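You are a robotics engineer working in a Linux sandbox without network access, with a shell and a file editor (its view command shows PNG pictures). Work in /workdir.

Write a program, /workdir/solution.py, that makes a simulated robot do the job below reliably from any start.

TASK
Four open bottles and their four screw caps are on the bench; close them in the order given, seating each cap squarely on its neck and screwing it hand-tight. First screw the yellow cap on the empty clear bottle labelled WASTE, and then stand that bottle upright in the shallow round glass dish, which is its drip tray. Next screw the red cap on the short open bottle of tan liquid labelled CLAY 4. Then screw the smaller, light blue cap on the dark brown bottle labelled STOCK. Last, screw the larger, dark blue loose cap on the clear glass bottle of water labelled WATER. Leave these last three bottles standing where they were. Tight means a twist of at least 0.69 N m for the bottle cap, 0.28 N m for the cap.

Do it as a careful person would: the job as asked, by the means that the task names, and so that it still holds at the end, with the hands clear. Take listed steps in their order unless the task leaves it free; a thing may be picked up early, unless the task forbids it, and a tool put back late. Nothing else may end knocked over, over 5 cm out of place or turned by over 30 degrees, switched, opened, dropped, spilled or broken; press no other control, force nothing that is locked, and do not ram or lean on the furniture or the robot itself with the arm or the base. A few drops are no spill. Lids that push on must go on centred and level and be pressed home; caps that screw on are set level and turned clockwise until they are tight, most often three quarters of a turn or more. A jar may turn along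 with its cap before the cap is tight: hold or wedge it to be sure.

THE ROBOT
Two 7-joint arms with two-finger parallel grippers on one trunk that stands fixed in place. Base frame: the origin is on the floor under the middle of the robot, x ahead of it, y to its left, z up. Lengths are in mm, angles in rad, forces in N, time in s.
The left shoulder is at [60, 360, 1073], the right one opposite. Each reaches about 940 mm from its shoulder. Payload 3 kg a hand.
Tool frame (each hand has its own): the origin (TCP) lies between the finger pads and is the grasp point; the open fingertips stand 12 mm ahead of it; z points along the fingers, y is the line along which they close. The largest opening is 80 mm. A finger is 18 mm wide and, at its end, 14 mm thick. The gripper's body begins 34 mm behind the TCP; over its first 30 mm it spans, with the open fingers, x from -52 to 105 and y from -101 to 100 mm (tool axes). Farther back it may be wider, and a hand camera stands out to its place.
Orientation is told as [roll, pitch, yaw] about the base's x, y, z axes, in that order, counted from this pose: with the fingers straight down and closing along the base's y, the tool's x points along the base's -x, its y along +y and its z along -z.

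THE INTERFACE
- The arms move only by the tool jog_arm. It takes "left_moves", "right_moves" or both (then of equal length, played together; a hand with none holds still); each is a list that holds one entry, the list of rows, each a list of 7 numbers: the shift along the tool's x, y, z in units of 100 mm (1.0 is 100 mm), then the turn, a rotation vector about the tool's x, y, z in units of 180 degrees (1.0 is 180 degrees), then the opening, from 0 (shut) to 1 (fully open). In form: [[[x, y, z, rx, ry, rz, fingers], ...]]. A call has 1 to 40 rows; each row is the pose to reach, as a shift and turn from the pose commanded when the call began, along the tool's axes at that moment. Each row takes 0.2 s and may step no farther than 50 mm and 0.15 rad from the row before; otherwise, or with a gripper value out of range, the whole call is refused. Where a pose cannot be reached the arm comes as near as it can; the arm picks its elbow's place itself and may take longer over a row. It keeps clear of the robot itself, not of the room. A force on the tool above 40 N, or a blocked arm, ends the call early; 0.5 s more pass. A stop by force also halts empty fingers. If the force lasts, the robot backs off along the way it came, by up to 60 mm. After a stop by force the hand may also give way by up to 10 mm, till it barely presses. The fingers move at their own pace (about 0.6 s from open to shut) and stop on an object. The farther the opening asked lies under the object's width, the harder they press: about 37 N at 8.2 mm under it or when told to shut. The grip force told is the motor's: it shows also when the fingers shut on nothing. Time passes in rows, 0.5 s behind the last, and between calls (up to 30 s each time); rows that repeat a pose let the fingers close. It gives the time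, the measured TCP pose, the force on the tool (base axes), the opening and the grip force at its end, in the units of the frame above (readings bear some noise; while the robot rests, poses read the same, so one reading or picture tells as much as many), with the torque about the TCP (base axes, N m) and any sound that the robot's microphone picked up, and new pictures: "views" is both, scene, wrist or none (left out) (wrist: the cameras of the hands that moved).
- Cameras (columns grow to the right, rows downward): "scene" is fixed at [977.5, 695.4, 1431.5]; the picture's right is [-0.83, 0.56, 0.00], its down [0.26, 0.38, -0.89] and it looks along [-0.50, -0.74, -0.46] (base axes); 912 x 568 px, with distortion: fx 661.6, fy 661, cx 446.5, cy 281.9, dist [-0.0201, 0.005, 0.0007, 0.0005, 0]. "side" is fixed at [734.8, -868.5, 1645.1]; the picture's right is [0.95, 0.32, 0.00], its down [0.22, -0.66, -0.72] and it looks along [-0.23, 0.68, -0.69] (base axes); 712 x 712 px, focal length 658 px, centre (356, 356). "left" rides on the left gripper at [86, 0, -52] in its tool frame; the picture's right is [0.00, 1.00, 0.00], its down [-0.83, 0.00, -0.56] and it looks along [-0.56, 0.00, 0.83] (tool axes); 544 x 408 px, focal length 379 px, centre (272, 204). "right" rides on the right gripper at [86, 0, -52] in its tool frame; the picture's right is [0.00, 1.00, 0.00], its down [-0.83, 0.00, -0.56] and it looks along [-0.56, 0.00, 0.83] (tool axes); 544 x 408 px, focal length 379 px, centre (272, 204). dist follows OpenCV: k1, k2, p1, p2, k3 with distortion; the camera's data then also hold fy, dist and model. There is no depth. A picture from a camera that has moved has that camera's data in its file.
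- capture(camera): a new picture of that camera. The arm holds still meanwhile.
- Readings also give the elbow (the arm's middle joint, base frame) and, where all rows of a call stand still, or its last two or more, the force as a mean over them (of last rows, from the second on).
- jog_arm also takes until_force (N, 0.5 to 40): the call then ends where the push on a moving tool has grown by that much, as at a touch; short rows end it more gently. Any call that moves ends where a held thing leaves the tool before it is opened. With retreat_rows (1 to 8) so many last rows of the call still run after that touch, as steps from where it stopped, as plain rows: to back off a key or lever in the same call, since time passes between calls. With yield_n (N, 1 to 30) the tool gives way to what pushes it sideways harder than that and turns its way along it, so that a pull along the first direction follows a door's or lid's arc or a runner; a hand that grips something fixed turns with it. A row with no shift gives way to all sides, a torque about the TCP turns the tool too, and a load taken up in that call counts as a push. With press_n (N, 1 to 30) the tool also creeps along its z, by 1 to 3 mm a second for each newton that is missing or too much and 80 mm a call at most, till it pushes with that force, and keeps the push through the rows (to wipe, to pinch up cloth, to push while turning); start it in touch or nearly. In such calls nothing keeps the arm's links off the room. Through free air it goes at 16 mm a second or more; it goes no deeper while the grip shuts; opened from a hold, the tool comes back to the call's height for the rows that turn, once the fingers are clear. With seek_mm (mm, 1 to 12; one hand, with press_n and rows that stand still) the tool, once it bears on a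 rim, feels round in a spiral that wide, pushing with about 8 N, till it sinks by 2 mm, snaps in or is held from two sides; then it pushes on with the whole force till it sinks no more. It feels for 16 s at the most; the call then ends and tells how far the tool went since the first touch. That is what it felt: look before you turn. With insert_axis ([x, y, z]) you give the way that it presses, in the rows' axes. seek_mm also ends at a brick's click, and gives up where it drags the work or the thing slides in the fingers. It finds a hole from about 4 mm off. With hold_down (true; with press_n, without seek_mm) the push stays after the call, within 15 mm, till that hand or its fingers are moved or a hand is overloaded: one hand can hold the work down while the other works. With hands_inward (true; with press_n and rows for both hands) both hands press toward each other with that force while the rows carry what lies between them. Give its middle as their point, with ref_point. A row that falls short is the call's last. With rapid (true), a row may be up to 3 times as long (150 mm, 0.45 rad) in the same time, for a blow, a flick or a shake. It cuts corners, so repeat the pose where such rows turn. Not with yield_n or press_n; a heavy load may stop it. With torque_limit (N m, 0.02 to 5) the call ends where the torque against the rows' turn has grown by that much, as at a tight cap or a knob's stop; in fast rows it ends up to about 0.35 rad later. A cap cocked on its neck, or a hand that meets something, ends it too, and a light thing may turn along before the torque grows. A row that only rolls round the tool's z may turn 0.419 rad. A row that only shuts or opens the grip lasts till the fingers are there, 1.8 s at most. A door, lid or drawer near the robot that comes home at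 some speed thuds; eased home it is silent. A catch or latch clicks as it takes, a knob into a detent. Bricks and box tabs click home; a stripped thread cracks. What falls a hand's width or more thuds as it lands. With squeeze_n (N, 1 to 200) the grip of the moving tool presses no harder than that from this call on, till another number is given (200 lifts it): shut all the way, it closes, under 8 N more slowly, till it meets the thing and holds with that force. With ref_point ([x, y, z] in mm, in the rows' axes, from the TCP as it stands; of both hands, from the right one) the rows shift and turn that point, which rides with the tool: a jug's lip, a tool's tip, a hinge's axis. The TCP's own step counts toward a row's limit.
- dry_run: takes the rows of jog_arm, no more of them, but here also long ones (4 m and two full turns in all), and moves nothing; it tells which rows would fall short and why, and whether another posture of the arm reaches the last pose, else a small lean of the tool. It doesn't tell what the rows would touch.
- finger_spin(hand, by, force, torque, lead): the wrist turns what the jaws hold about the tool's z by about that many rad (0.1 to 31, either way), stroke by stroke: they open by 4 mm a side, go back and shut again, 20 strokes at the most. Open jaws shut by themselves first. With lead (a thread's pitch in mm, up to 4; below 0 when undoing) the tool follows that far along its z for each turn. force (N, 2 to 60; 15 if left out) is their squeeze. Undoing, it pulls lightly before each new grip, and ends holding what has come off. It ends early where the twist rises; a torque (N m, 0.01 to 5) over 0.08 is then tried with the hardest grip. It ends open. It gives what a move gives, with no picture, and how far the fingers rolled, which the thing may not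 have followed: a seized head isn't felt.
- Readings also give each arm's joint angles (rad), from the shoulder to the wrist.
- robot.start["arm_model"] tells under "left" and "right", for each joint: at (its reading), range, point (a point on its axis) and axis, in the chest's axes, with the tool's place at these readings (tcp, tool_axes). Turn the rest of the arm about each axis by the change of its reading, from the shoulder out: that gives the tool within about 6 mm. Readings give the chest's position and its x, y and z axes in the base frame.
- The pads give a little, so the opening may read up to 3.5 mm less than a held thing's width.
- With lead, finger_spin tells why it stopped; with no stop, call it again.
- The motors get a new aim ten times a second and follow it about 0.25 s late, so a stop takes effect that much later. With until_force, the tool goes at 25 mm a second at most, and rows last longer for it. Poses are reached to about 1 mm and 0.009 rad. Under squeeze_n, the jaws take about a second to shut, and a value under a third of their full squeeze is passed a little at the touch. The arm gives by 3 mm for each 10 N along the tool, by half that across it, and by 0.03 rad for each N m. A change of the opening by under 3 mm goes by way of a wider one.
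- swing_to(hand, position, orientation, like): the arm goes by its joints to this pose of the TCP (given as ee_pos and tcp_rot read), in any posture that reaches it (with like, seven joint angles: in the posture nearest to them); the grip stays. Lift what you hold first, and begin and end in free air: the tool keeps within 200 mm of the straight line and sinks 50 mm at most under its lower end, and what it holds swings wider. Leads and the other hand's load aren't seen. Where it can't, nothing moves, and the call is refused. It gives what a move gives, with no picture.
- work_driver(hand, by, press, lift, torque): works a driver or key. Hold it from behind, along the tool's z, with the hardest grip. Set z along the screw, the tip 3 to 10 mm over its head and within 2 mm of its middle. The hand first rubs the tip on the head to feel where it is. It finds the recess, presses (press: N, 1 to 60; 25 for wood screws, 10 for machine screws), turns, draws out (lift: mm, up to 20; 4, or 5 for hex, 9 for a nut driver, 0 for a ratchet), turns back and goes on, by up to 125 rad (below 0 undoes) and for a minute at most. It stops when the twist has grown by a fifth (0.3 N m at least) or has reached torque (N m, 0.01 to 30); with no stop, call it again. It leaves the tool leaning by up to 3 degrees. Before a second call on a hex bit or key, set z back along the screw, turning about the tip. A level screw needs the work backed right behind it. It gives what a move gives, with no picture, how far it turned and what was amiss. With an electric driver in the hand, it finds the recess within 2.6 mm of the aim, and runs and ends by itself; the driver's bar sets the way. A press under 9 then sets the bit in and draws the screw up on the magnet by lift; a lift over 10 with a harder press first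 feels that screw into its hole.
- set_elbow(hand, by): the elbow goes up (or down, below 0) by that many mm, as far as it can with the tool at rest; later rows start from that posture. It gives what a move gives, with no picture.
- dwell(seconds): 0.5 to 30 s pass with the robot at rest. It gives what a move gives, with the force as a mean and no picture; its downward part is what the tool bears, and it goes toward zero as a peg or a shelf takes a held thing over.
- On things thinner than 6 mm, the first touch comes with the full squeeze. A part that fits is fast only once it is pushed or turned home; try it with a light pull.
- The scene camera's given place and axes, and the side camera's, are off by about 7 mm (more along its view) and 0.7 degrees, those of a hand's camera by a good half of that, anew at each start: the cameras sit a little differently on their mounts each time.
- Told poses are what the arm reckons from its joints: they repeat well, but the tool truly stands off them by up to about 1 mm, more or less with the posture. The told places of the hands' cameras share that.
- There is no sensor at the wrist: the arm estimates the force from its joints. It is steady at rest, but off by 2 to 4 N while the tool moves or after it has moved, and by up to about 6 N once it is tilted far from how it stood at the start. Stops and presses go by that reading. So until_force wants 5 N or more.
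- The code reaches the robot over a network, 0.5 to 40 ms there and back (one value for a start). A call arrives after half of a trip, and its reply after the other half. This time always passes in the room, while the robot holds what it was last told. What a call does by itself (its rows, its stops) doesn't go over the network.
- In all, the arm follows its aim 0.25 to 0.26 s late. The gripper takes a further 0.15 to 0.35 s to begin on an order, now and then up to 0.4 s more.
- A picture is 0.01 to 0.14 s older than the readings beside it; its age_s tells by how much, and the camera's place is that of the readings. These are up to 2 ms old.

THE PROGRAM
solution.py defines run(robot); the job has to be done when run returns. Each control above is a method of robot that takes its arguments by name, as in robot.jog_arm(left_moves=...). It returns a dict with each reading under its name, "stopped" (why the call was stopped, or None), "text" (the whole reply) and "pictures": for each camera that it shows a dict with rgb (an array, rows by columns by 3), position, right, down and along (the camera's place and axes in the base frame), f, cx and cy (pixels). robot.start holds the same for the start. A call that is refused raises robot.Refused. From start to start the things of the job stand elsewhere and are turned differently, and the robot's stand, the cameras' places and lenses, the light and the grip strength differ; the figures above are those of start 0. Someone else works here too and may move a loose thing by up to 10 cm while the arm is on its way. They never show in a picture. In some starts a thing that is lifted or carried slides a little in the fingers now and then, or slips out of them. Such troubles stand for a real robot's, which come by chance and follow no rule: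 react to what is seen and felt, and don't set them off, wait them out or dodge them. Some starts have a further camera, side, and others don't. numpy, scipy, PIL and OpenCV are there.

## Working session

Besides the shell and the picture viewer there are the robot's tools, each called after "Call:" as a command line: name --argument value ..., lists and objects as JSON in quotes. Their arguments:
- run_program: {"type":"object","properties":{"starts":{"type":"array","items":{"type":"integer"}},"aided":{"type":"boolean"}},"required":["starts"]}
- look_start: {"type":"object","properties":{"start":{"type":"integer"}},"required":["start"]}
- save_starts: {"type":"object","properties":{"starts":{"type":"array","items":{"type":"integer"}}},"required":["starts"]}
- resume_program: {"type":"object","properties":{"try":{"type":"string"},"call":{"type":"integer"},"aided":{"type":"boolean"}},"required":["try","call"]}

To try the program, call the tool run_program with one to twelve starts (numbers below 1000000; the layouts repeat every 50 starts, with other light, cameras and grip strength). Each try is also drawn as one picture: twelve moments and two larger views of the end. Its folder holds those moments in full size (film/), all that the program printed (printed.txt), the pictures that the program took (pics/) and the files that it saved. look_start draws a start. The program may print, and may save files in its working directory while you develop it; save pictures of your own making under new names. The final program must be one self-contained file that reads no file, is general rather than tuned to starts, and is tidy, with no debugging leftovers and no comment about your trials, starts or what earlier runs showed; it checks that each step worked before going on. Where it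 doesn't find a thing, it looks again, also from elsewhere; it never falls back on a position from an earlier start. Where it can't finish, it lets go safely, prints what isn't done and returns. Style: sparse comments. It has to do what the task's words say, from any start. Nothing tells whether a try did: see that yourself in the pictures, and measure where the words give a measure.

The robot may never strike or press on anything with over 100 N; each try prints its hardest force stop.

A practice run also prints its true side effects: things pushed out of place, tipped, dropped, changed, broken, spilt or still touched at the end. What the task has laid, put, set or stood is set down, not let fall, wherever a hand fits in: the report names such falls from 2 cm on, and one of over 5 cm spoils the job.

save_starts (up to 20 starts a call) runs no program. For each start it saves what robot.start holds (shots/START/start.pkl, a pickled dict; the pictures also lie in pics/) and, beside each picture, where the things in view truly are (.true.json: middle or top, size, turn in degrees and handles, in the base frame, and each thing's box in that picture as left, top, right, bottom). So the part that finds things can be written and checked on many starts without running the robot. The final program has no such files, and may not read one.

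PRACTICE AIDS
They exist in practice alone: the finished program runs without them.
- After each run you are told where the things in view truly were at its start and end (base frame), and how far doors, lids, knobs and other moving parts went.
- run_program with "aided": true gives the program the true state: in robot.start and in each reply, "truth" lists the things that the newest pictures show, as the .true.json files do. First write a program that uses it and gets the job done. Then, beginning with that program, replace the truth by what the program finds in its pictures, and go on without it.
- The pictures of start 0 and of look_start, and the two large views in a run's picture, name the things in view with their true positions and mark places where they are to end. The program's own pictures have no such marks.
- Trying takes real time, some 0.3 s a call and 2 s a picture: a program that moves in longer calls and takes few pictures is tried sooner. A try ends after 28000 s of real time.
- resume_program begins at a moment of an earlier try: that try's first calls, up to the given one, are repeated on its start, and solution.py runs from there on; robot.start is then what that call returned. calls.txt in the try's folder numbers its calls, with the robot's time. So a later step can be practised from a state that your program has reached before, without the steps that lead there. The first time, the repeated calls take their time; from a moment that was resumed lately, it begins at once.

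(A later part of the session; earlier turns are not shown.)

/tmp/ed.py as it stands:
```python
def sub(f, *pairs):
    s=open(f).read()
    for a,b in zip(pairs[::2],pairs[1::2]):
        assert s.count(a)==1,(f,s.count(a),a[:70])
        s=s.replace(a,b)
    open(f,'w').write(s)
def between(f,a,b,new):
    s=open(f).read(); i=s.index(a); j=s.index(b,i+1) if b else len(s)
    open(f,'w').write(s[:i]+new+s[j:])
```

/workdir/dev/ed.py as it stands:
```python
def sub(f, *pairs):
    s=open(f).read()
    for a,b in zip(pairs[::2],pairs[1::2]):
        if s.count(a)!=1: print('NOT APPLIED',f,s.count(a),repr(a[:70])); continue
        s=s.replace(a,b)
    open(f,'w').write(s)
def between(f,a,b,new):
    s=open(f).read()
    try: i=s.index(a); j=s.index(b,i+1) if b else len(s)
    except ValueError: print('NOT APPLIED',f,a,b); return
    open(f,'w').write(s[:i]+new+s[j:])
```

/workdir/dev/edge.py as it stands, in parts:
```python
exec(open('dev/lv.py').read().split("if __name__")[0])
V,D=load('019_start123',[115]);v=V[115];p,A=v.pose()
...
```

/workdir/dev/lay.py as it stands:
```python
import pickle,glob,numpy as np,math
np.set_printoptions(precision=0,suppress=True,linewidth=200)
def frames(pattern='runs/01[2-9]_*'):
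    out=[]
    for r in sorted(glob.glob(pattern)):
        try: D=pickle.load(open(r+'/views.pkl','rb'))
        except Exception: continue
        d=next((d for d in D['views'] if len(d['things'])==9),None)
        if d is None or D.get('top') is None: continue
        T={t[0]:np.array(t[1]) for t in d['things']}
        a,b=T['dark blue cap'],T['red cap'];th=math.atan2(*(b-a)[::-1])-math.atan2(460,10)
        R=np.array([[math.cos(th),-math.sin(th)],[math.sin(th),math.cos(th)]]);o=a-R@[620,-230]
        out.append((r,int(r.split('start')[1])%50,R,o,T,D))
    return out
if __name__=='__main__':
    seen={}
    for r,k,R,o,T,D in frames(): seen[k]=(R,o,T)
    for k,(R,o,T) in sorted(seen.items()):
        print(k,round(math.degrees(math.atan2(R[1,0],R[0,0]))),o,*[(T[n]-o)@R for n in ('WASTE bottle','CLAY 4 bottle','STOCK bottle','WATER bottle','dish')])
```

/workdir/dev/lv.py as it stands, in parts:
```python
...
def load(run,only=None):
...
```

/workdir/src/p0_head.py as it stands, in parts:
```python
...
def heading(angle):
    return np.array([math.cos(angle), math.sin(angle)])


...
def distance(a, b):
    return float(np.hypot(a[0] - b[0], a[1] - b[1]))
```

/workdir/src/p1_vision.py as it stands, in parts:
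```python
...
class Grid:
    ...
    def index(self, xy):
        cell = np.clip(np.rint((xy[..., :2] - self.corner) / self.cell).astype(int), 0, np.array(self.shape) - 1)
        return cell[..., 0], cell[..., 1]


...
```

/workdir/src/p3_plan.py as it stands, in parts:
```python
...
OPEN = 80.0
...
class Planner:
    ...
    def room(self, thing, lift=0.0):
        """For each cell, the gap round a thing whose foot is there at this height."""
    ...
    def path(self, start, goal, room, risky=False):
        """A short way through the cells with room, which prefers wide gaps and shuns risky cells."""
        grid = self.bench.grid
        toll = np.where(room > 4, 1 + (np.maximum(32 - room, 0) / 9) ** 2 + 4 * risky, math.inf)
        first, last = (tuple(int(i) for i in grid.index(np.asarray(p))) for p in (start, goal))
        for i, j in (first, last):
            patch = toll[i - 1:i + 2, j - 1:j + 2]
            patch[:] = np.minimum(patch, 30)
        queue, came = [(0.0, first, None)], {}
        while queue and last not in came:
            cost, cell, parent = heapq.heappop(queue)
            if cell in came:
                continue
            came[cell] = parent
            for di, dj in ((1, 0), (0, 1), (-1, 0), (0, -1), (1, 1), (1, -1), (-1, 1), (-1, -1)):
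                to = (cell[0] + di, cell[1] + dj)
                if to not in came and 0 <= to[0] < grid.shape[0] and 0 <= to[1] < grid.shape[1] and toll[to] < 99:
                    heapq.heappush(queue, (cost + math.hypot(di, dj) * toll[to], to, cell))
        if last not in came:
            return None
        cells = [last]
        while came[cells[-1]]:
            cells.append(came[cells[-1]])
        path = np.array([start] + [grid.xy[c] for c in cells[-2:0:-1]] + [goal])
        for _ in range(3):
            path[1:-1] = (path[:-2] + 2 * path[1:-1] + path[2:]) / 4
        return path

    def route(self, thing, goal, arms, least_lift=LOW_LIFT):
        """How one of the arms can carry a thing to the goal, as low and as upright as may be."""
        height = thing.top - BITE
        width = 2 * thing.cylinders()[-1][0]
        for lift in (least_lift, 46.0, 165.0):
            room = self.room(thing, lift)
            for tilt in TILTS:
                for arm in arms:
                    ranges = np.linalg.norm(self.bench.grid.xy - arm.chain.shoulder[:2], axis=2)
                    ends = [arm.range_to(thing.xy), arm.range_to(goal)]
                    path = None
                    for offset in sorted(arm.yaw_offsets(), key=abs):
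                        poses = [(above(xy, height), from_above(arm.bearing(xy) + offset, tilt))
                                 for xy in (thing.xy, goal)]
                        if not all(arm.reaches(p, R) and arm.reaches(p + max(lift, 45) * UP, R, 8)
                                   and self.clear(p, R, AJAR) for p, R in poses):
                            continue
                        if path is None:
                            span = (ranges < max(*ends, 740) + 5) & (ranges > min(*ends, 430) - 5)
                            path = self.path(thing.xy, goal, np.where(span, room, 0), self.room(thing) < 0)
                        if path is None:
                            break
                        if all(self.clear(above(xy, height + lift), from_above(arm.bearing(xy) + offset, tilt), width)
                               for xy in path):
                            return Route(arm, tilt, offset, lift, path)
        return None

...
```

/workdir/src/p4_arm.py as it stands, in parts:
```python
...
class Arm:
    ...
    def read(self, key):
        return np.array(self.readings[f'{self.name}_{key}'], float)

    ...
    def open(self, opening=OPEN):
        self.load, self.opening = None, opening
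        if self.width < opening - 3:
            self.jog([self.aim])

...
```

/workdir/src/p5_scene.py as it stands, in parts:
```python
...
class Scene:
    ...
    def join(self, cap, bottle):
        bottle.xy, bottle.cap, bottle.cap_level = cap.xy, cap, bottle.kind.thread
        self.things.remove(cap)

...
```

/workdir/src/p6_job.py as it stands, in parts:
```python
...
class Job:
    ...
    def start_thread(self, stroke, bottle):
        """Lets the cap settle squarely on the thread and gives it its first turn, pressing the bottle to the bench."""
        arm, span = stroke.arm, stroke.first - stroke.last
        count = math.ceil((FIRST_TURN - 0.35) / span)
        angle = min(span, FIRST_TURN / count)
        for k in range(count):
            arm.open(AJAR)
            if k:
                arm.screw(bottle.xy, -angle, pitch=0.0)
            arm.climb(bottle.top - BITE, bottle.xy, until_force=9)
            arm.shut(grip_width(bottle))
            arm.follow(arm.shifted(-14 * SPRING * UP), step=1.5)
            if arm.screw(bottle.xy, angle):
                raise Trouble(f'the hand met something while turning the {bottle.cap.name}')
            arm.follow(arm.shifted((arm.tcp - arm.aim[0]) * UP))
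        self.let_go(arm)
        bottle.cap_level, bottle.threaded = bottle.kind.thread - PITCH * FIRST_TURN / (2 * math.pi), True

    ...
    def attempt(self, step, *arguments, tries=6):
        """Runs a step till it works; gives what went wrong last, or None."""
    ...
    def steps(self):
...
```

```bash
cd /workdir && python3 - <<'E'
exec(open('dev/ed.py').read())
sub('src/p3_plan.py',"""        for i, j in (first, last):
            patch = toll[i - 1:i + 2, j - 1:j + 2]
            patch[:] = np.minimum(patch, 30)
""","""        for end in (first, last):
            way_out = (np.linalg.norm(grid.xy - grid.xy[end], axis=2) < 55) & (room >= room[end])
            toll[way_out] = np.minimum(toll[way_out], 30)
""","np.where(span, room, 0)","np.where(span, room, -math.inf)")
E
cat > dev/ps.py <<'E'
# planner-only rehearsal on random layouts
exec(open('dev/lv.py').read().split("if __name__")[0]);exec(open('dev/lay.py').read().split("if __name__")[0])
import types,copy
F=frames('runs/01[4689]_*')
BOX={'WASTE bottle':(575,790,-80,140),'CLAY 4 bottle':(600,800,85,158),'STOCK bottle':(595,795,-140,120),'WATER bottle':(595,790,-370,-20),'dish':(605,765,-570,-160)}
def make(seed):
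    rng=np.random.default_rng(seed);r,k,R,o,T,D=F[rng.integers(len(F))]
    robot=types.SimpleNamespace(start=pickle.load(open(f'shots/{k}/start.pkl','rb')),Refused=KeyError)
    job=Job(robot);S=job.scene;B=S.bench;B.top,B.height=D['top'].copy(),D['height'].copy()
    gap=10*ndimage.distance_transform_edt(B.height<=0)
    def free(t,xy): return all(distance(xy,u.xy)>t.kind.radius+u.kind.radius+(18 if u.kind.neck else 10) for u in S.things if u is not t) and gap[B.grid.index(xy)]>t.kind.radius+12 and ((xy-o)@R)[0]>573
    for n,t in S.named.items():
        t.xy=T[n]
        if n in BOX:
            for _ in range(999):
                a=BOX[n];t.xy=o+R@[a[0]+(a[1]-a[0])*rng.random()**(1 if n[:3] in('WAS','dis') else .5),rng.uniform(*a[2:])]
                if free(t,t.xy): break
        S.things.append(t)
    job.notes=[]
    if rng.random()<MOVE:
        t=S.things[rng.integers(9)]
        for _ in range(99):
            xy=t.xy+rng.uniform(40,100)*heading(rng.uniform(0,7))
            if free(t,xy) and ((xy-o)@R)[0]<810: t.xy=xy;job.notes.append('moved '+t.name);break
    for t in S.things: B.height[np.linalg.norm(B.grid.xy-t.xy,axis=2)<t.kind.radius+12]=0
    N=job.notes;nop=lambda *a,**k:None
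    S.review=S.survey=S.park=S.make_way=S.overlook=nop;S.shows_inside=lambda *a:True
    for a in job.arms: a.look=nop;a.travel=nop;a.level_tilt=lambda a=a:a.tilt;a.climb=lambda h,xy=None,a=a,**k:a.load and setattr(a.load,'xy',xy)
    job.hover=job.take_hold=job.release_hold=job.recover=nop
    job.turn_home=lambda b,h,s,l:N.append(f'T{math.degrees(s.tilt):.0f}/{math.degrees(s.first-s.last):.0f}')
    def grasp(arm,t,yaw,tilt): arm.load=t;arm.tilt=tilt;job.taken_from=t.xy
    def seat(st,cap,b): S.join(cap,b);st.arm.load=None;N.append(f'{cap.name[0]}{math.degrees(st.tilt):.0f}')
    def carry(b,route,dish=None): job.homes.setdefault(b,(b.xy,route.arm));N.append(f"{'carry' if b.cap else 'OPEN'}{distance(b.xy,route.path[-1]):.0f}^{route.lift:.0f}");b.xy=route.path[-1];b.foot=4.0*bool(dish)
    def set_down(arm): N.append('aside');arm.load=None
    job.grasp,job.seat,job.carry,job.set_down=grasp,seat,carry,set_down;job.start_thread=lambda st,b:setattr(b,'threaded',True)
    job.info=(r,o,[(S.named[n].xy-o)@R for n in BOX])
    return job
MOVE=0.4
def go(seed):
    job=make(seed)
    for st in job.steps():
        f=job.attempt(*st[1:],tries=3)
        if f: return job,f'FAIL {st[0]}: {f}'
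    return job,'ok'
if __name__=='__main__':
    for seed in range(int(sys.argv[1]),int(sys.argv[2])):
        t0=time.time();job,r=go(seed);print(seed,r,f'{time.time()-t0:.0f}s',*job.notes,*((job.info[0][5:],job.info[1],*job.info[2]) if r!='ok' else ()),flush=True)
E
export OMP_NUM_THREADS=1; (timeout 560 python3 dev/ps.py 0 200 > /tmp/ps0.txt 2>&1 & timeout 560 python3 dev/ps.py 200 400 > /tmp/ps1.txt 2>&1; wait); cat /tmp/ps?.txt | wc -l; grep -hv " ok " /tmp/ps?.txt | cut -c1-260; grep -h "\^165\|OPEN\|aside" /tmp/ps?.txt | grep " ok " | cut -c1-200
```

```text
400
1 FAIL stand the WASTE bottle in the dish: no arm can carry the WASTE bottle to the dish 1s moved CLAY 4 bottle y0 carry23^17 T0/90 016_start63 [ -0. -49.] [666. 102.] [762. 174.] [790. -59.] [ 720. -178.] [ 669. -487.]
3 FAIL stand the WASTE bottle in the dish: no arm can carry the WASTE bottle to the dish 1s y0 carry23^17 T0/90 019_start113 [ -0. -49.] [668.  25.] [697. 143.] [ 748. -116.] [ 701. -369.] [ 636. -496.]
4 FAIL stand the WASTE bottle in the dish: no arm can carry the WASTE bottle to the dish 1s moved dish y0 carry63^17 T0/100 018_start73 [-0.  0.] [613. 112.] [743. 156.] [652.  18.] [739. -54.] [ 709. -212.]
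5 FAIL stand the WASTE bottle in the dish: no arm can carry the WASTE bottle to the dish 1s y0 carry63^17 T0/100 018_start71 [-1.  0.] [657.  10.] [780. 123.] [ 702. -126.] [ 636. -353.] [ 740. -409.]
6 FAIL stand the WASTE bottle in the dish: no arm can carry the WASTE bottle to the dish 1s y0 carry51^17 T0/100 016_start62 [-50.  50.] [758. -78.] [717. 112.] [754.  35.] [ 663. -305.] [ 691. -526.]
7 FAIL stand the WASTE bottle in the dish: no arm can carry the WASTE bottle to the dish 1s moved STOCK bottle y0 carry121^17 T0/90 019_start128 [50. -1.] [671.  31.] [789. 142.] [757. -53.] [ 769. -152.] [ 631. -319.]
8 FAIL stand the WASTE bottle in the dish: no arm can carry the WASTE bottle to the dish 1s moved light blue cap y0 carry63^17 T0/100 018_start73 [-0.  0.] [630. -39.] [799. 108.] [720. -26.] [ 722. -280.] [ 629. -418.]
9 FAIL stand the WASTE bottle in the dish: no arm can carry the WASTE bottle to the dish 1s y-28 carry63^17 T0/100 016_start61 [-0.  1.] [772. -74.] [707. 129.] [771.  46.] [ 724. -200.] [ 615. -568.]
11 FAIL stand the WASTE bottle in the dish: no arm can carry the WASTE bottle to the dish 1s moved red cap y0 carry64^17 T0/90 014_start28 [50. -1.] [619.  42.] [741. 129.] [753. -44.] [ 780. -220.] [ 640. -556.]
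12 FAIL stand the WASTE bottle in the dish: no arm can carry the WASTE bottle to the dish 1s y0 carry111^17 T0/100 018_start68 [-0. 52.] [625.  67.] [795.  99.] [680. -49.] [ 694. -224.] [ 637. -515.]
13 FAIL stand the WASTE bottle in the dish: no arm can carry the WASTE bottle to the dish 1s y-10 carry63^17 T0/100 019_start123 [ 0. -0.] [778.  55.] [785. 144.] [ 697. -120.] [ 733. -283.] [ 764. -558.]
14 FAIL stand the WASTE bottle in the dish: no arm can carry the WASTE bottle to the dish 1s y0 carry63^17 T0/100 014_start3 [-1.  0.] [589.  62.] [720. 136.] [780.  27.] [ 702. -208.] [ 610. -507.]
15 FAIL stand the WASTE bottle in the dish: no arm can carry the WASTE bottle to the dish 1s moved WASTE bottle y-10 carry30^17 T0/90 019_start127 [-50.   1.] [799. -19.] [781. 110.] [637.   9.] [ 689. -183.] [ 713. -539.]
16 FAIL stand the WASTE bottle in the dish: no arm can carry the WASTE bottle to the dish 1s y-28 carry22^17 T0/90 018_start64 [ -0. -50.] [759. -70.] [731.  92.] [624.  87.] [ 758. -316.] [ 716. -177.]
17 FAIL stand the WASTE bottle in the dish: no arm can carry the WASTE bottle to the dish 1s y0 carry30^17 T0/90 018_start77 [-50.   0.] [658.  14.] [680. 126.] [716. -84.] [ 678. -312.] [ 638. -423.]
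18 FAIL stand the WASTE bottle in the dish: no arm can carry the WASTE bottle to the dish 1s moved dark blue cap y0 carry23^17 T0/90 019_start119 [  1. -50.] [699.  25.] [769. 106.] [653. 112.] [762. -52.] [ 747. -181.]
19 FAIL stand the WASTE bottle in the dish: no arm can carry the WASTE bottle to the dish 1s y0 carry112^17 T0/100 018_start67 [ 1. 51.] [669.  10.] [792. 105.] [742. -59.] [ 660. -311.] [ 674. -517.]
20 FAIL stand the WASTE bottle in the dish: no arm can carry the WASTE bottle to the dish 1s moved light blue cap y0 carry23^17 T0/90 019_start119 [  1. -50.] [633. -14.] [736.  94.] [740. -34.] [ 648. -352.] [ 734. -237.]
23 FAIL stand the WASTE bottle in the dish: no arm can carry the WASTE bottle to the dish 1s y-20 carry22^17 T0/90 014_start14 [ -0. -50.] [758. -36.] [760.  94.] [662.  30.] [ 729. -225.] [ 661. -544.]
24 FAIL stand the WASTE bottle in the dish: no arm can carry the WASTE bottle to the dish 1s moved light blue cap y0 carry51^17 T0/100 016_start58 [-51.  50.] [594.  83.] [727. 127.] [737.   7.] [ 772. -121.] [ 701. -553.]
27 FAIL stand the WASTE bottle in the dish: no arm can carry the WASTE bottle to the dish 1s moved WASTE bottle y-20 carry64^17 T0/100 014_start1 [ 0. -0.] [809.  34.] [712.  94.] [684. -64.] [ 726. -144.] [ 607. -391.]
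28 FAIL stand the WASTE bottle in the dish: no arm can carry the WASTE bottle to the dish 1s y-10 carry63^17 T0/100 018_start70 [-1.  0.] [744.  -8.] [788. 141.] [710.  88.] [648. -33.] [ 660. -497.]
29 FAIL stand the WASTE bottle in the dish: no arm can carry the WASTE bottle to the dish 1s y0 carry30^17 T0/90 019_start127 [-50.   1.] [579.   7.] [742. 123.] [ 698. -106.] [748. -26.] [ 672. -558.]
30 FAIL stand the WASTE bottle in the dish: no arm can carry the WASTE bottle to the dish 1s y0 carry31^17 T0/90 014_start27 [-49.  -0.] [599.   8.] [731.  92.] [781. -55.] [ 717. -202.] [ 701. -531.]
31 FAIL stand the WASTE bottle in the dish: no arm can carry the WASTE bottle to the dish 1s y0 carry51^17 T0/90 018_start65 [ 49. -50.] [640.  50.] [652. 134.] [732.  36.] [774. -56.] [ 612. -386.]
33 FAIL stand the WASTE bottle in the dish: no arm can carry the WASTE bottle to the dish 1s moved dark blue cap y0 carry23^17 T0/90 019_start119 [  1. -50.] [579.  36.] [751. 151.] [696.  13.] [ 723. -230.] [ 670. -484.]
34 FAIL stand the WASTE bottle in the dish: no arm can carry the WASTE bottle to the dish 1s y0 carry111^17 T0/100 014_start18 [-0. 51.] [613. 111.] [787. 103.] [756. -14.] [ 704. -135.] [ 669. -325.]
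35 FAIL stand the WASTE bottle in the dish: no arm can carry the WASTE bottle to the dish 1s y0 carry63^17 T0/100 014_start24 [-1. -1.] [610. 135.] [735. 153.] [601. -22.] [ 636. -360.] [ 661. -524.]
36 FAIL stand the WASTE bottle in the dish: no arm can carry the WASTE bottle to the dish 1s y0 carry51^17 T0/100 016_start58 [-51.  50.] [606.  -8.] [726. 150.] [722.  38.] [ 720. -140.] [ 650. -489.]
37 FAIL stand the WASTE bottle in the dish: no arm can carry the WASTE bottle to the dish 1s y0 carry63^17 T0/100 014_start3 [-1.  0.] [672. 136.] [763.  90.] [763. -57.] [ 644. -306.] [ 636. -454.]
38 FAIL stand the WASTE bottle in the dish: no arm can carry the WASTE bottle to the dish 1s y0 carry30^17 T0/90 014_start9 [-51.  -1.] [679. -50.] [700. 138.] [635.  77.] [ 749. -148.] [ 636. -516.]
39 FAIL stand the WASTE bottle in the dish: no arm can carry the WASTE bottle to the dish 1s y0 carry51^17 T0/90 019_start65 [ 49. -50.] [624. 127.] [747.  95.] [706.  11.] [ 754. -102.] [ 642. -478.]
40 FAIL stand the WASTE bottle in the dish: no arm can carry the WASTE bottle to the dish 1s moved WASTE bottle y-20 carry51^17 T0/90 018_start65 [ 49. -50.] [747.  58.] [767. 154.] [644.  40.] [ 708. -159.] [ 722. -524.]
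41 FAIL stand the WASTE bottle in the dish: no arm can carry the WASTE bottle to the dish 1s y0 carry63^17 T0/100 018_start70 [-1.  0.] [588.  88.] [775.  94.] [713.  -7.] [744. -97.] [ 696. -426.]
42 FAIL stand the WASTE bottle in the dish: no arm can carry the WASTE bottle to the dish 1s moved WASTE bottle y0 carry63^17 T0/100 014_start24 [-1. -1.] [675. -48.] [732. 148.] [ 762. -116.] [ 688. -176.] [ 636. -379.]
44 FAIL stand the WASTE bottle in the dish: no arm can carry the WASTE bottle to the dish 1s y0 carry63^17 T0/100 018_start71 [-1.  0.] [579.  95.] [702. 115.] [792. -98.] [ 780. -187.] [ 637. -496.]
45 FAIL stand the WASTE bottle in the dish: no arm can carry the WASTE bottle to the dish 1s y0 carry30^17 T0/90 019_start127 [-50.   1.] [601.  75.] [745. 141.] [775.  -7.] [ 672. -333.] [ 637. -519.]
47 FAIL stand the WASTE bottle in the dish: no arm can carry the WASTE bottle to the dish 1s y0 carry63^17 T0/100 014_start24 [-1. -1.] [644. -36.] [774. 119.] [659. 111.] [ 772. -156.] [ 674. -443.]
53 FAIL stand the WASTE bottle in the dish: no arm can carry the WASTE bottle to the dish 1s y0 carry120^17 T0/90 019_start106 [50. -0.] [640.  52.] [770. 109.] [770. -64.] [ 651. -363.] [ 715. -205.]
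61 FAIL stand the WASTE bottle in the dish: no arm can carry the WASTE bottle to the dish 1s y0 carry63^17 T0/100 016_start61 [-0.  1.] [722.  67.] [776. 134.] [763. -27.] [ 747. -169.] [ 679. -538.]
63 FAIL stand the WASTE bottle in the dish: no arm can carry the WASTE bottle to the dish 1s moved STOCK bottle y0 carry51^17 T0/100 016_start62 [-50.  50.] [612.   1.] [799.  99.] [699. -41.] [ 700. -225.] [ 683. -496.]
66 FAIL stand the WASTE bottle in the dish: no arm can carry the WASTE bottle to the dish 1s y0 carry121^17 T0/90 019_start128 [50. -1.] [669.  21.] [766.  90.] [753. -17.] [ 693. -206.] [ 647. -469.]
68 FAIL stand the WASTE bottle in the dish: no arm can carry the WASTE bottle to the dish 1s y0 carry119^17 T0/90 016_start78 [50. -0.] [688.  55.] [784. 134.] [ 761. -106.] [ 677. -313.] [ 605. -397.]
70 FAIL stand the WASTE bottle in the dish: no arm can carry the WASTE bottle to the dish 1s moved dark blue cap y0 carry63^17 T0/100 018_start70 [-1.  0.] [576.  93.] [770. 109.] [730. -86.] [ 675. -363.] [ 618. -511.]
72 FAIL tighten the yellow cap: the hands find no room round the WASTE bottle 4s y0 019_start128 [50. -1.] [586. -16.] [616. 102.] [706.   9.] [785. -52.] [ 694. -545.]
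73 FAIL stand the WASTE bottle in the dish: no arm can carry the WASTE bottle to the dish 1s y0 carry23^17 T0/90 019_start114 [ -0. -51.] [582. 108.] [710. 105.] [794. -83.] [ 761. -342.] [ 622. -384.]
74 FAIL stand the WASTE bottle in the dish: no arm can carry the WASTE bottle to the dish 1s y-10 carry63^17 T0/90 014_start5 [-1.  1.] [688. -79.] [744. 134.] [759.   7.] [788. -94.] [ 608. -507.]
75 FAIL stand the WASTE bottle in the dish: no arm can carry the WASTE bottle to the dish 1s moved red cap y0 carry39^17 T0/100 018_start70 [-1.  0.] [578.  11.] [678. 133.] [760. 103.] [668. -25.] [ 661. -394.]
76 FAIL stand the WASTE bottle in the dish: no arm can carry the WASTE bottle to the dish 1s y0 carry120^17 T0/90 018_start66 [49.  0.] [587.  -9.] [799. 135.] [706.   6.] [ 604. -359.] [ 691. -510.]
77 FAIL stand the WASTE bottle in the dish: no arm can carry the WASTE bottle to the dish 1s y0 carry121^17 T0/90 014_start16 [49.  0.] [659.  96.] [748. 103.] [711. -57.] [ 661. -305.] [ 668. -569.]
78 FAIL stand the WASTE bottle in the dish: no arm can carry the WASTE bottle to the dish 1s y0 carry30^17 T0/90 018_start77 [-50.   0.] [697.   4.] [791. 123.] [778. -43.] [ 706. -167.] [ 623. -393.]
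80 FAIL stand the WASTE bottle in the dish: no arm can carry the WASTE bottle to the dish 1s moved WASTE bottle y-10 carry63^17 T0/100 019_start123 [ 0. -0.] [709. -83.] [627.  88.] [749.  12.] [ 650. -313.] [ 752. -207.]
82 FAIL stand the WASTE bottle in the dish: no arm can carry the WASTE bottle to the dish 1s y0 carry63^17 T0/100 018_start73 [-0.  0.] [641. 129.] [785. 101.] [793. -34.] [712. -68.] [ 618. -527.]
83 FAIL stand the WASTE bottle in the dish: no arm can carry the WASTE bottle to the dish 1s moved light blue cap y0 carry30^17 T0/90 018_start77 [-50.   0.] [661.  37.] [642. 131.] [706. -51.] [ 722. -155.] [ 630. -394.]
84 FAIL stand the WASTE bottle in the dish: no arm can carry the WASTE bottle to the dish 1s moved WASTE bottle y0 carry63^17 T0/100 018_start70 [-1.  0.] [677. -19.] [790. 140.] [783. -81.] [ 694. -113.] [ 655. -479.]
85 FAIL stand the WASTE bottle in the dish: no arm can carry the WASTE bottle to the dish 1s y0 carry63^17 T0/100 018_start73 [-0.  0.] [688. -49.] [737. 119.] [773. -80.] [ 702. -276.] [ 616. -482.]
87 FAIL stand the WASTE bottle in the dish: no arm can carry the WASTE bottle to the dish 1s moved STOCK bottle y0 carry111^17 T0/100 018_start68 [-0. 52.] [616.  39.] [777.  98.] [741.  13.] [ 606. -353.] [ 645. -550.]
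90 FAIL stand the WASTE bottle in the dish: no arm can carry the WASTE bottle to the dish 1s moved dark blue cap y0 carry63^17 T0/100 018_start70 [-1.  0.] [602.  74.] [765. 123.] [724.  41.] [ 599. -324.] [ 624. -441.]
91 FAIL stand the WASTE bottle in the dish: no arm can carry the WASTE bottle to the dish 1s y0 carry30^17 T0/90 018_start77 [-50.   0.] [769. -17.] [791. 145.] [703.  77.] [ 730. -178.] [ 671. -532.]
95 FAIL stand the WASTE bottle in the dish: no arm can carry the WASTE bottle to the dish 1s y0 carry51^17 T0/100 016_start62 [-50.  50.] [632.  83.] [791. 102.] [718. -33.] [ 754. -231.] [ 610. -536.]
96 FAIL stand the WASTE bottle in the dish: no arm can carry the WASTE bottle to the dish 1s y0 carry23^17 T0/90 019_start114 [ -0. -51.] [625.  99.] [771. 125.] [735.  -2.] [ 679. -322.] [ 607. -555.]
97 FAIL put the light blue cap on the STOCK bottle: there is no room to lay the light blue cap down 13s y0 carry193^17 T0/100 carry673^37 r0 T10/100 aside aside 014_start28 [50. -1.] [586.  -3.] [732. 123.] [793. -93.] [ 697. -144.] [ 665. -541.]
98 FAIL stand the WASTE bottle in the dish: no arm can carry the WASTE bottle to the dish 1s moved dish y0 carry62^17 T0/90 016_start52 [ 1. -0.] [650. -18.] [785.  90.] [ 703. -117.] [ 718. -222.] [ 666. -460.]
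103 FAIL stand the WASTE bottle in the dish: no arm can carry the WASTE bottle to the dish 1s moved light blue cap y0 carry51^17 T0/90 018_start65 [ 49. -50.] [597. -16.] [695.  98.] [780.  83.] [ 754. -125.] [ 623. -466.]
104 FAIL stand the WASTE bottle in the dish: no arm can carry the WASTE bottle to the dish 1s y0 carry29^17 T0/90 018_start72 [-51.   0.] [664.  62.] [766. 101.] [666. -42.] [ 738. -105.] [ 685. -492.]
105 FAIL stand the WASTE bottle in the dish: no arm can carry the WASTE bottle to the dish 1s y0 carry22^17 T0/90 016_start26 [  0. -51.] [619. 114.] [799.  92.] [737. -37.] [ 738. -156.] [ 651. -342.]
106 FAIL stand the WASTE bottle in the dish: no arm can carry the WASTE bottle to the dish 1s moved dish y0 carry51^17 T0/90 018_start65 [ 49. -50.] [605.  -8.] [640.  94.] [731. 111.] [ 695. -223.] [ 671. -458.]
107 FAIL stand the WASTE bottle in the dish: no arm can carry the WASTE bottle to the dish 1s y0 carry31^17 T0/90 014_start27 [-49.  -0.] [591.  11.] [738. 122.] [766. -12.] [ 783. -186.] [ 622. -450.]
108 FAIL stand the WASTE bottle in the dish: no arm can carry the WASTE bottle to the dish 1s moved WATER bottle y0 carry64^17 T0/100 014_start1 [ 0. -0.] [591.  25.] [759.  94.] [713. -78.] [ 727. -222.] [ 635. -428.]
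109 FAIL stand the WASTE bottle in the dish: no arm can carry the WASTE bottle to the dish 1s y0 carry51^17 T0/90 018_start65 [ 49. -50.] [620.  87.] [783. 140.] [710.  16.] [765. -60.] [ 616. -455.]
111 FAIL stand the WASTE bottle in the dish: no arm can carry the WASTE bottle to the dish 1s y0 carry23^17 T0/90 016_start63 [ -0. -49.] [598.  95.] [682. 122.] [757.  60.] [ 747. -111.] [ 623. -479.]
112 FAIL stand the WASTE bottle in the dish: no arm can carry the WASTE bottle to the dish 1s y0 carry63^17 T0/90 014_start5 [-1.  1.] [583.  27.] [784. 143.] [697. -59.] [784. -25.] [ 665. -333.]
113 FAIL stand the WASTE bottle in the dish: no arm can carry the WASTE bottle to the dish 1s moved yellow cap y0 T0/90 016_start26 [  0. -51.] [607. -19.] [678.  96.] [751. -21.] [ 752. -194.] [ 659. -513.]
< truncated lines 75-221 >
... -504.]
321 FAIL stand the WASTE bottle in the dish: no arm can carry the WASTE bottle to the dish 1s y0 carry51^17 T0/100 016_start58 [-51.  50.] [615.   1.] [791. 120.] [765.   5.] [716. -99.] [ 645. -414.]
322 FAIL stand the WASTE bottle in the dish: no arm can carry the WASTE bottle to the dish 1s y0 carry63^17 T0/100 014_start24 [-1. -1.] [616. -32.] [738. 105.] [697.  10.] [ 731. -141.] [ 609. -366.]
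323 FAIL stand the WASTE bottle in the dish: no arm can carry the WASTE bottle to the dish 1s y0 carry23^17 T0/90 019_start114 [ -0. -51.] [670. -20.] [783. 156.] [763.  18.] [ 737. -299.] [ 614. -538.]
325 FAIL stand the WASTE bottle in the dish: no arm can carry the WASTE bottle to the dish 1s moved CLAY 4 bottle y0 carry64^17 T0/100 014_start1 [ 0. -0.] [596.  29.] [646. 135.] [755. -89.] [ 716. -240.] [ 620. -536.]
327 FAIL stand the WASTE bottle in the dish: no arm can carry the WASTE bottle to the dish 1s moved STOCK bottle y0 carry51^17 T0/100 016_start58 [-51.  50.] [638. -38.] [695. 128.] [798. -15.] [ 723. -118.] [ 625. -551.]
328 FAIL stand the WASTE bottle in the dish: no arm can carry the WASTE bottle to the dish 1s moved dish y0 carry22^17 T0/90 016_start26 [  0. -51.] [627.  87.] [724. 141.] [755. -20.] [ 730. -132.] [ 589. -309.]
329 FAIL stand the WASTE bottle in the dish: no arm can carry the WASTE bottle to the dish 1s y0 carry63^17 T0/100 018_start71 [-1.  0.] [597.   3.] [703.  99.] [794. -20.] [ 729. -114.] [ 646. -427.]
330 FAIL put the red cap on the CLAY 4 bottle: there is no room to lay the red cap down 10s y0 carry308^17 T0/110 carry508^165 aside aside 018_start128 [50. -1.] [619. -41.] [792. 145.] [700.  82.] [ 671. -348.] [ 606. -496.]
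331 FAIL stand the WASTE bottle in the dish: no arm can carry the WASTE bottle to the dish 1s y0 carry63^17 T0/100 014_start24 [-1. -1.] [682.  22.] [717. 103.] [ 765. -114.] [778. -24.] [ 680. -518.]
332 FAIL stand the WASTE bottle in the dish: no arm can carry the WASTE bottle to the dish 1s y0 carry63^17 T0/100 016_start61 [-0.  1.] [641. 140.] [775. 107.] [757. -69.] [ 666. -168.] [ 691. -278.]
334 FAIL stand the WASTE bottle in the dish: no arm can carry the WASTE bottle to the dish 1s y0 carry41^17 T0/90 018_start69 [ -1. -51.] [649.  48.] [727.  89.] [708. -58.] [ 683. -288.] [ 680. -499.]
336 FAIL stand the WASTE bottle in the dish: no arm can carry the WASTE bottle to the dish 1s y0 carry51^17 T0/100 016_start58 [-51.  50.] [684.  61.] [715. 155.] [641. -32.] [ 762. -102.] [ 659. -550.]
338 FAIL stand the WASTE bottle in the dish: no arm can carry the WASTE bottle to the dish 1s y0 carry22^17 T0/90 018_start64 [ -0. -50.] [589.  72.] [795. 120.] [676.  84.] [ 755. -231.] [ 684. -456.]
339 FAIL stand the WASTE bottle in the dish: no arm can carry the WASTE bottle to the dish 1s moved light blue cap y-10 carry22^17 T0/90 014_start14 [ -0. -50.] [700. -26.] [790. 153.] [780. -90.] [ 739. -212.] [ 650. -407.]
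343 FAIL stand the WASTE bottle in the dish: no arm can carry the WASTE bottle to the dish 1s y0 carry64^17 T0/100 014_start1 [ 0. -0.] [600. -27.] [657. 104.] [698. -71.] [ 671. -302.] [ 673. -545.]
346 FAIL stand the WASTE bottle in the dish: no arm can carry the WASTE bottle to the dish 1s y0 carry51^17 T0/90 018_start65 [ 49. -50.] [665.  67.] [757.  91.] [733.  -6.] [ 704. -186.] [ 640. -408.]
348 FAIL stand the WASTE bottle in the dish: no arm can carry the WASTE bottle to the dish 1s y0 carry30^17 T0/90 014_start9 [-51.  -1.] [756.  -2.] [759. 114.] [646.  20.] [ 697. -357.] [ 620. -520.]
350 FAIL stand the WASTE bottle in the dish: no arm can carry the WASTE bottle to the dish 1s y0 carry64^17 T0/100 016_start52 [ 1. -0.] [576.  83.] [733. 124.] [765. -36.] [ 691. -252.] [ 658. -516.]
352 FAIL stand the WASTE bottle in the dish: no arm can carry the WASTE bottle to the dish 1s moved light blue cap y0 carry63^17 T0/100 016_start25 [-0.  1.] [615.  69.] [751. 142.] [ 756. -125.] [ 704. -297.] [ 637. -503.]
353 FAIL stand the WASTE bottle in the dish: no arm can carry the WASTE bottle to the dish 1s moved WATER bottle y-20 carry63^17 T0/100 014_start3 [-1.  0.] [773. -30.] [646. 139.] [767. 112.] [686. -74.] [ 628. -321.]
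354 FAIL stand the WASTE bottle in the dish: no arm can carry the WASTE bottle to the dish 1s moved STOCK bottle y-10 carry63^17 T0/100 018_start73 [-0.  0.] [694. -68.] [683.  99.] [770. 135.] [783. -56.] [ 612. -499.]
356 FAIL stand the WASTE bottle in the dish: no arm can carry the WASTE bottle to the dish 1s moved light blue cap y0 carry22^17 T0/90 014_start14 [ -0. -50.] [594.  87.] [726. 131.] [699. -35.] [ 672. -345.] [ 625. -534.]
357 FAIL stand the WASTE bottle in the dish: no arm can carry the WASTE bottle to the dish 1s y0 carry41^17 T0/90 018_start69 [ -1. -51.] [585. -34.] [705.  95.] [686. -64.] [ 767. -224.] [ 638. -493.]
360 FAIL stand the WASTE bottle in the dish: no arm can carry the WASTE bottle to the dish 1s y0 carry23^17 T0/90 019_start119 [  1. -50.] [631.   5.] [788. 150.] [754. -22.] [ 717. -148.] [ 660. -514.]
361 FAIL stand the WASTE bottle in the dish: no arm can carry the WASTE bottle to the dish 1s y-10 carry63^17 T0/100 018_start73 [-0.  0.] [776.  16.] [739.  99.] [688.  22.] [ 697. -222.] [ 639. -421.]
362 FAIL stand the WASTE bottle in the dish: no arm can carry the WASTE bottle to the dish 1s y0 carry30^17 T0/90 018_start77 [-50.   0.] [771.   1.] [754. 100.] [654. -10.] [ 704. -274.] [ 621. -450.]
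363 FAIL stand the WASTE bottle in the dish: no arm can carry the WASTE bottle to the dish 1s moved dish y0 carry63^17 T0/100 014_start24 [-1. -1.] [583.  77.] [790. 123.] [670. 102.] [ 765. -103.] [ 685. -443.]
364 FAIL stand the WASTE bottle in the dish: no arm can carry the WASTE bottle to the dish 1s moved yellow cap y0 T0/90 018_start65 [ 49. -50.] [623.  44.] [766.  86.] [762. -29.] [ 681. -310.] [ 636. -397.]
365 FAIL stand the WASTE bottle in the dish: no arm can carry the WASTE bottle to the dish 1s y0 carry63^17 T0/100 014_start24 [-1. -1.] [589.  77.] [775. 131.] [685.  33.] [732. -81.] [ 678. -540.]
366 FAIL stand the WASTE bottle in the dish: no arm can carry the WASTE bottle to the dish 1s y0 carry22^17 T0/90 014_start14 [ -0. -50.] [656. -23.] [757.  87.] [785. -43.] [ 689. -255.] [ 668. -372.]
367 FAIL stand the WASTE bottle in the dish: no arm can carry the WASTE bottle to the dish 1s y0 carry30^17 T0/90 018_start77 [-50.   0.] [702.  99.] [793. 139.] [737.   3.] [ 693. -296.] [ 634. -426.]
368 FAIL stand the WASTE bottle in the dish: no arm can carry the WASTE bottle to the dish 1s y0 carry22^17 T0/90 019_start76 [ -1. -50.] [614.  79.] [754. 129.] [740.   1.] [ 736. -264.] [ 645. -534.]
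370 FAIL stand the WASTE bottle in the dish: no arm can carry the WASTE bottle to the dish 1s y0 carry62^17 T0/90 016_start52 [ 1. -0.] [577. -12.] [781.  93.] [ 751. -113.] [ 717. -243.] [ 655. -505.]
372 FAIL tighten the yellow cap: the hands find no room round the WASTE bottle 2s y0 018_start67 [ 1. 51.] [732.   5.] [761.  99.] [639. 109.] [653. -48.] [ 666. -363.]
373 FAIL tighten the yellow cap: the hands find no room round the WASTE bottle 2s y-20 018_start66 [49.  0.] [739. -18.] [746. 143.] [651.  50.] [ 659. -357.] [ 650. -481.]
374 FAIL stand the WASTE bottle in the dish: no arm can carry the WASTE bottle to the dish 1s y0 carry120^17 T0/90 019_start106 [50. -0.] [643. -26.] [750. 104.] [791.  10.] [ 767. -151.] [ 652. -312.]
375 FAIL stand the WASTE bottle in the dish: no arm can carry the WASTE bottle to the dish 1s y28 carry22^17 T0/90 016_start26 [  0. -51.] [772. -36.] [791. 122.] [692.  37.] [ 767. -235.] [ 628. -400.]
376 FAIL stand the WASTE bottle in the dish: no arm can carry the WASTE bottle to the dish 1s moved CLAY 4 bottle y0 carry162^17 T0/90 016_start56 [49.  0.] [670. 137.] [784.  51.] [660.  40.] [ 758. -122.] [ 697. -558.]
377 FAIL stand the WASTE bottle in the dish: no arm can carry the WASTE bottle to the dish 1s y0 carry23^17 T0/90 019_start113 [ -0. -49.] [596.  15.] [721. 102.] [687. -83.] [ 723. -192.] [ 652. -354.]
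378 FAIL stand the WASTE bottle in the dish: no arm can carry the WASTE bottle to the dish 1s moved STOCK bottle y-28 carry63^17 T0/100 018_start70 [-1.  0.] [787. -64.] [673.  96.] [792. 186.] [ 684. -274.] [ 626. -493.]
379 FAIL stand the WASTE bottle in the dish: no arm can carry the WASTE bottle to the dish 1s moved STOCK bottle y0 carry29^17 T0/90 018_start72 [-51.   0.] [579.  95.] [752.  94.] [ 691. -161.] [ 705. -281.] [ 631. -423.]
380 FAIL stand the WASTE bottle in the dish: no arm can carry the WASTE bottle to the dish 1s y0 carry51^17 T0/90 018_start65 [ 49. -50.] [628.  35.] [632. 133.] [788.  41.] [ 697. -184.] [ 671. -304.]
382 FAIL stand the WASTE bottle in the dish: no arm can carry the WASTE bottle to the dish 1s y0 carry22^17 T0/90 014_start14 [ -0. -50.] [584. -50.] [745. 145.] [779.  -5.] [704. -52.] [ 688. -294.]
383 FAIL stand the WASTE bottle in the dish: no arm can carry the WASTE bottle to the dish 1s y0 carry63^17 T0/100 016_start25 [-0.  1.] [594. -39.] [780. 145.] [771. -50.] [ 710. -189.] [ 682. -564.]
385 FAIL stand the WASTE bottle in the dish: no arm can carry the WASTE bottle to the dish 1s y0 carry30^17 T0/90 019_start127 [-50.   1.] [725.  -9.] [753.  98.] [662.  80.] [ 697. -218.] [ 677. -555.]
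386 FAIL stand the WASTE bottle in the dish: no arm can carry the WASTE bottle to the dish 1s y0 carry64^17 T0/100 016_start52 [ 1. -0.] [658.  22.] [722. 142.] [743.  55.] [ 679. -152.] [ 619. -341.]
390 FAIL stand the WASTE bottle in the dish: no arm can carry the WASTE bottle to the dish 1s moved STOCK bottle y0 carry41^17 T0/90 018_start69 [ -1. -51.] [644. 122.] [792. 139.] [657. -45.] [ 698. -219.] [ 699. -479.]
392 FAIL stand the WASTE bottle in the dish: no arm can carry the WASTE bottle to the dish 1s moved light blue cap y0 carry30^17 T0/90 019_start127 [-50.   1.] [597.  57.] [730. 152.] [683.  15.] [781. -26.] [ 652. -356.]
393 FAIL stand the WASTE bottle in the dish: no arm can carry the WASTE bottle to the dish 1s y0 carry63^17 T0/100 018_start71 [-1.  0.] [588. 134.] [706. 144.] [725.  14.] [ 716. -206.] [ 742. -356.]
394 FAIL stand the WASTE bottle in the dish: no arm can carry the WASTE bottle to the dish 1s y0 carry63^17 T0/100 016_start25 [-0.  1.] [714. -34.] [653. 122.] [763.  54.] [ 699. -309.] [ 612. -562.]
396 FAIL stand the WASTE bottle in the dish: no arm can carry the WASTE bottle to the dish 1s y0 carry41^17 T0/90 018_start69 [ -1. -51.] [587. -41.] [692. 143.] [668.  23.] [ 731. -252.] [ 664. -501.]
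397 FAIL stand the WASTE bottle in the dish: no arm can carry the WASTE bottle to the dish 1s moved dark blue cap y0 carry63^17 T0/100 019_start123 [ 0. -0.] [625. -16.] [778. 124.] [705.  59.] [ 638. -348.] [ 714. -561.]
398 FAIL stand the WASTE bottle in the dish: no arm can carry the WASTE bottle to the dish 1s y0 carry63^17 T0/100 019_start123 [ 0. -0.] [641. -33.] [736. 118.] [744.  27.] [ 720. -164.] [ 605. -489.]
399 FAIL stand the WASTE bottle in the dish: no arm can carry the WASTE bottle to the dish 1s y-10 carry51^17 T0/90 019_start65 [ 49. -50.] [689.  40.] [769. 126.] [ 776. -110.] [ 690. -133.] [ 694. -535.]
2 ok 1s moved light blue cap y-20 carry407^165 T0/110 carry439^165 r0 T10/100 l0 T0/80 d-10 T0/100
10 ok 2s y0 carry480^165 T0/110 carry168^37 r-10 carry405^46 T10/80 carry405^46 l0 T0/100 d0 carry211^165 T0/100 carry211^165
22 ok 1s y0 carry306^165 T0/90 carry433^37 r-10 carry160^17 T-20/100 carry160^17 l0 T0/100 d0 T0/100
32 ok 2s aside y0 T0/100 carry401^165 r0 T10/100 l0 T0/100 d0 carry50^17 T0/110 carry50^17
43 ok 2s y0 carry322^165 T0/90 carry516^37 r0 T10/100 l-28 T0/110 d-20 carry60^17 T0/100 carry60^17
46 ok 2s y-28 carry302^165 T0/90 carry511^37 r0 T10/100 l-28 T0/80 d0 carry60^17 T0/100 carry60^17
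49 ok 1s y-28 carry344^165 T0/100 carry517^37 r-10 T10/100 l0 T0/100 d-10 carry22^17 T0/110 carry22^17
52 ok 1s aside y-28 T0/90 carry498^165 r-10 T10/100 l0 T0/100 d0 carry203^17 T0/110 carry203^17
55 ok 1s aside y-20 T0/100 carry667^37 r-20 T10/100 l0 T0/100 d0 carry203^17 T0/110 carry203^17
64 ok 1s moved dish y-20 carry300^165 T-10/70 carry349^37 r-10 T10/100 l0 T0/110 d0 carry207^17 T0/100 carry207^17
67 ok 1s y0 carry608^165 T0/110 carry151^37 r-10 carry160^17 T28/40 carry160^17 l0 T0/100 d0 T0/100
79 ok 1s y0 carry54^17 T0/90 carry503^165 r0 T10/100 l0 T0/80 d-10 T0/80
100 ok 1s moved WATER bottle y-28 carry304^165 T0/100 carry325^37 r-10 T-28/40 l-10 T0/100 d10 carry212^17 T0/110 carry212^17
120 ok 1s moved WATER bottle y0 carry312^165 T0/110 carry358^37 r0 T10/100 l0 T0/100 d0 T0/100
137 ok 2s y0 carry268^46 T0/110 carry621^165 r0 T10/100 l-20 T0/110 d0 carry60^17 T0/100 carry60^17
187 ok 1s moved light blue cap y0 carry230^46 T0/110 carry597^37 r0 T10/100 l-20 T0/100 OPEN165^17 d-10 carry151^17 T0/100 carry126^17
220 ok 1s y0 carry252^17 T0/90 carry394^37 r-10 carry160^17 T-20/100 carry160^17 l0 T0/110 d0 carry211^165 T0/110 carry211^165
222 ok 2s y0 carry580^165 T0/100 carry209^37 r-10 carry543^165 T10/80 carry543^165 l0 T0/100 d0 T0/100
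263 ok 1s moved dark blue cap y0 carry325^165 T0/90 carry393^37 r0 T10/100 l-10 T0/110 d-10 T0/60
266 ok 4s y0 carry307^46 T0/100 carry375^37 r-10 carry217^17 T-10/100 carry217^17 l0 T0/100 d0 carry237^165 T0/110 carry237^165
267 ok 2s moved STOCK bottle y-10 carry192^46 T0/100 carry667^165 r0 T10/100 l0 T0/110 d0 carry61^17 T0/100 carry61^17
282 ok 6s y0 carry777^165 T0/100 carry122^37 r-10 carry725^46 T-10/40 carry725^46 l-10 T0/110 d0 carry244^165 T0/100 carry244^165
283 ok 3s y-10 carry480^17 T0/100 carry400^165 r0 T10/100 l0 T0/110 d0 carry60^17 T0/100 carry60^17
291 ok 1s y-20 carry194^46 T0/100 carry592^165 r0 T10/100 l0 T0/100 d0 carry22^17 T0/110 carry22^17
298 ok 2s y-20 carry186^17 T0/90 carry615^165 r-10 T10/100 l-28 T0/110 OPEN202^17 d-10 carry60^17 T0/100 carry19^17
300 ok 2s moved WASTE bottle y0 carry188^17 T0/90 carry696^165 r-10 T10/100 l-28 T0/110 d0 carry22^17 T0/110 carry22^17
303 ok 2s moved red cap y0 carry641^165 T0/100 carry157^37 r-20 carry539^46 T10/60 carry539^46 l0 T0/100 d-10 T0/100
305 ok 1s y0 carry175^17 T0/90 carry684^165 r0 T10/100 l0 T0/100 d0 T0/100
324 ok 1s moved light blue cap aside y-10 T0/110 carry449^37 r-10 T10/100 l-10 T0/100 d0 T0/100
340 ok 1s moved WATER bottle y-20 carry188^17 T0/90 carry693^165 r0 T10/100 l0 T0/100 d0 carry22^17 T0/110 carry22^17
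342 ok 2s y0 carry608^165 T0/110 carry116^37 r-10 carry555^165 T10/90 carry555^165 l0 T0/100 d0 T0/100
349 ok 1s y0 carry653^165 T0/100 carry110^37 r-10 carry555^46 T10/50 carry555^46 l0 T0/100 d0 T0/60
371 ok 2s aside y-20 T0/100 carry665^165 r-20 T10/100 l0 T0/100 d0 carry60^17 T0/100 carry60^17
381 ok 1s y0 carry279^17 T0/100 carry452^165 r-10 carry188^17 T-20/40 carry188^17 l0 T0/100 d-10 T0/110
391 ok 1s y0 carry111^17 T0/100 carry367^37 r0 T10/100 l0 T0/100 OPEN148^17 d0 T0/100 carry95^17
```

```bash
cd /workdir && sed -i 's/def seat(st,cap,b): S.join/def seat(st,cap,b): cap.xy=b.xy;S.join/' dev/ps.py && cat > dev/ps.sh <<'E'
#!/bin/bash
cd /workdir; export OMP_NUM_THREADS=1; n=${1:-200}
timeout 560 python3 dev/ps.py 0 $n > /tmp/ps0.txt 2>&1 & timeout 560 python3 dev/ps.py $n $((2*n)) > /tmp/ps1.txt 2>&1; wait
cat /tmp/ps[01].txt > /tmp/ps.txt; wc -l < /tmp/ps.txt
grep -v " ok " /tmp/ps.txt | sed -E 's/^[0-9]+ //; s/ [0-9]+s .*//' | sort | uniq -c | sort -rn | head -12 | cut -c1-150
for k in '\^165' OPEN aside; do echo "$k $(grep -c "$k" /tmp/ps.txt)"; done
E
chmod +x dev/ps.sh; dev/ps.sh
```

```text
400
      5 FAIL stand the WASTE bottle in the dish: no arm can carry the WASTE bottle to the dish
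      3 FAIL tighten the yellow cap: the hands find no room round the WASTE bottle
      1 FAIL put the red cap on the CLAY 4 bottle: there is no room to lay the red cap down
      1 FAIL put the light blue cap on the STOCK bottle: there is no room to lay the light blue cap down
      1 FAIL put the dark blue cap on the WATER bottle: there is no room to lay the dark blue cap down
\^165 64
OPEN 3
aside 8
```

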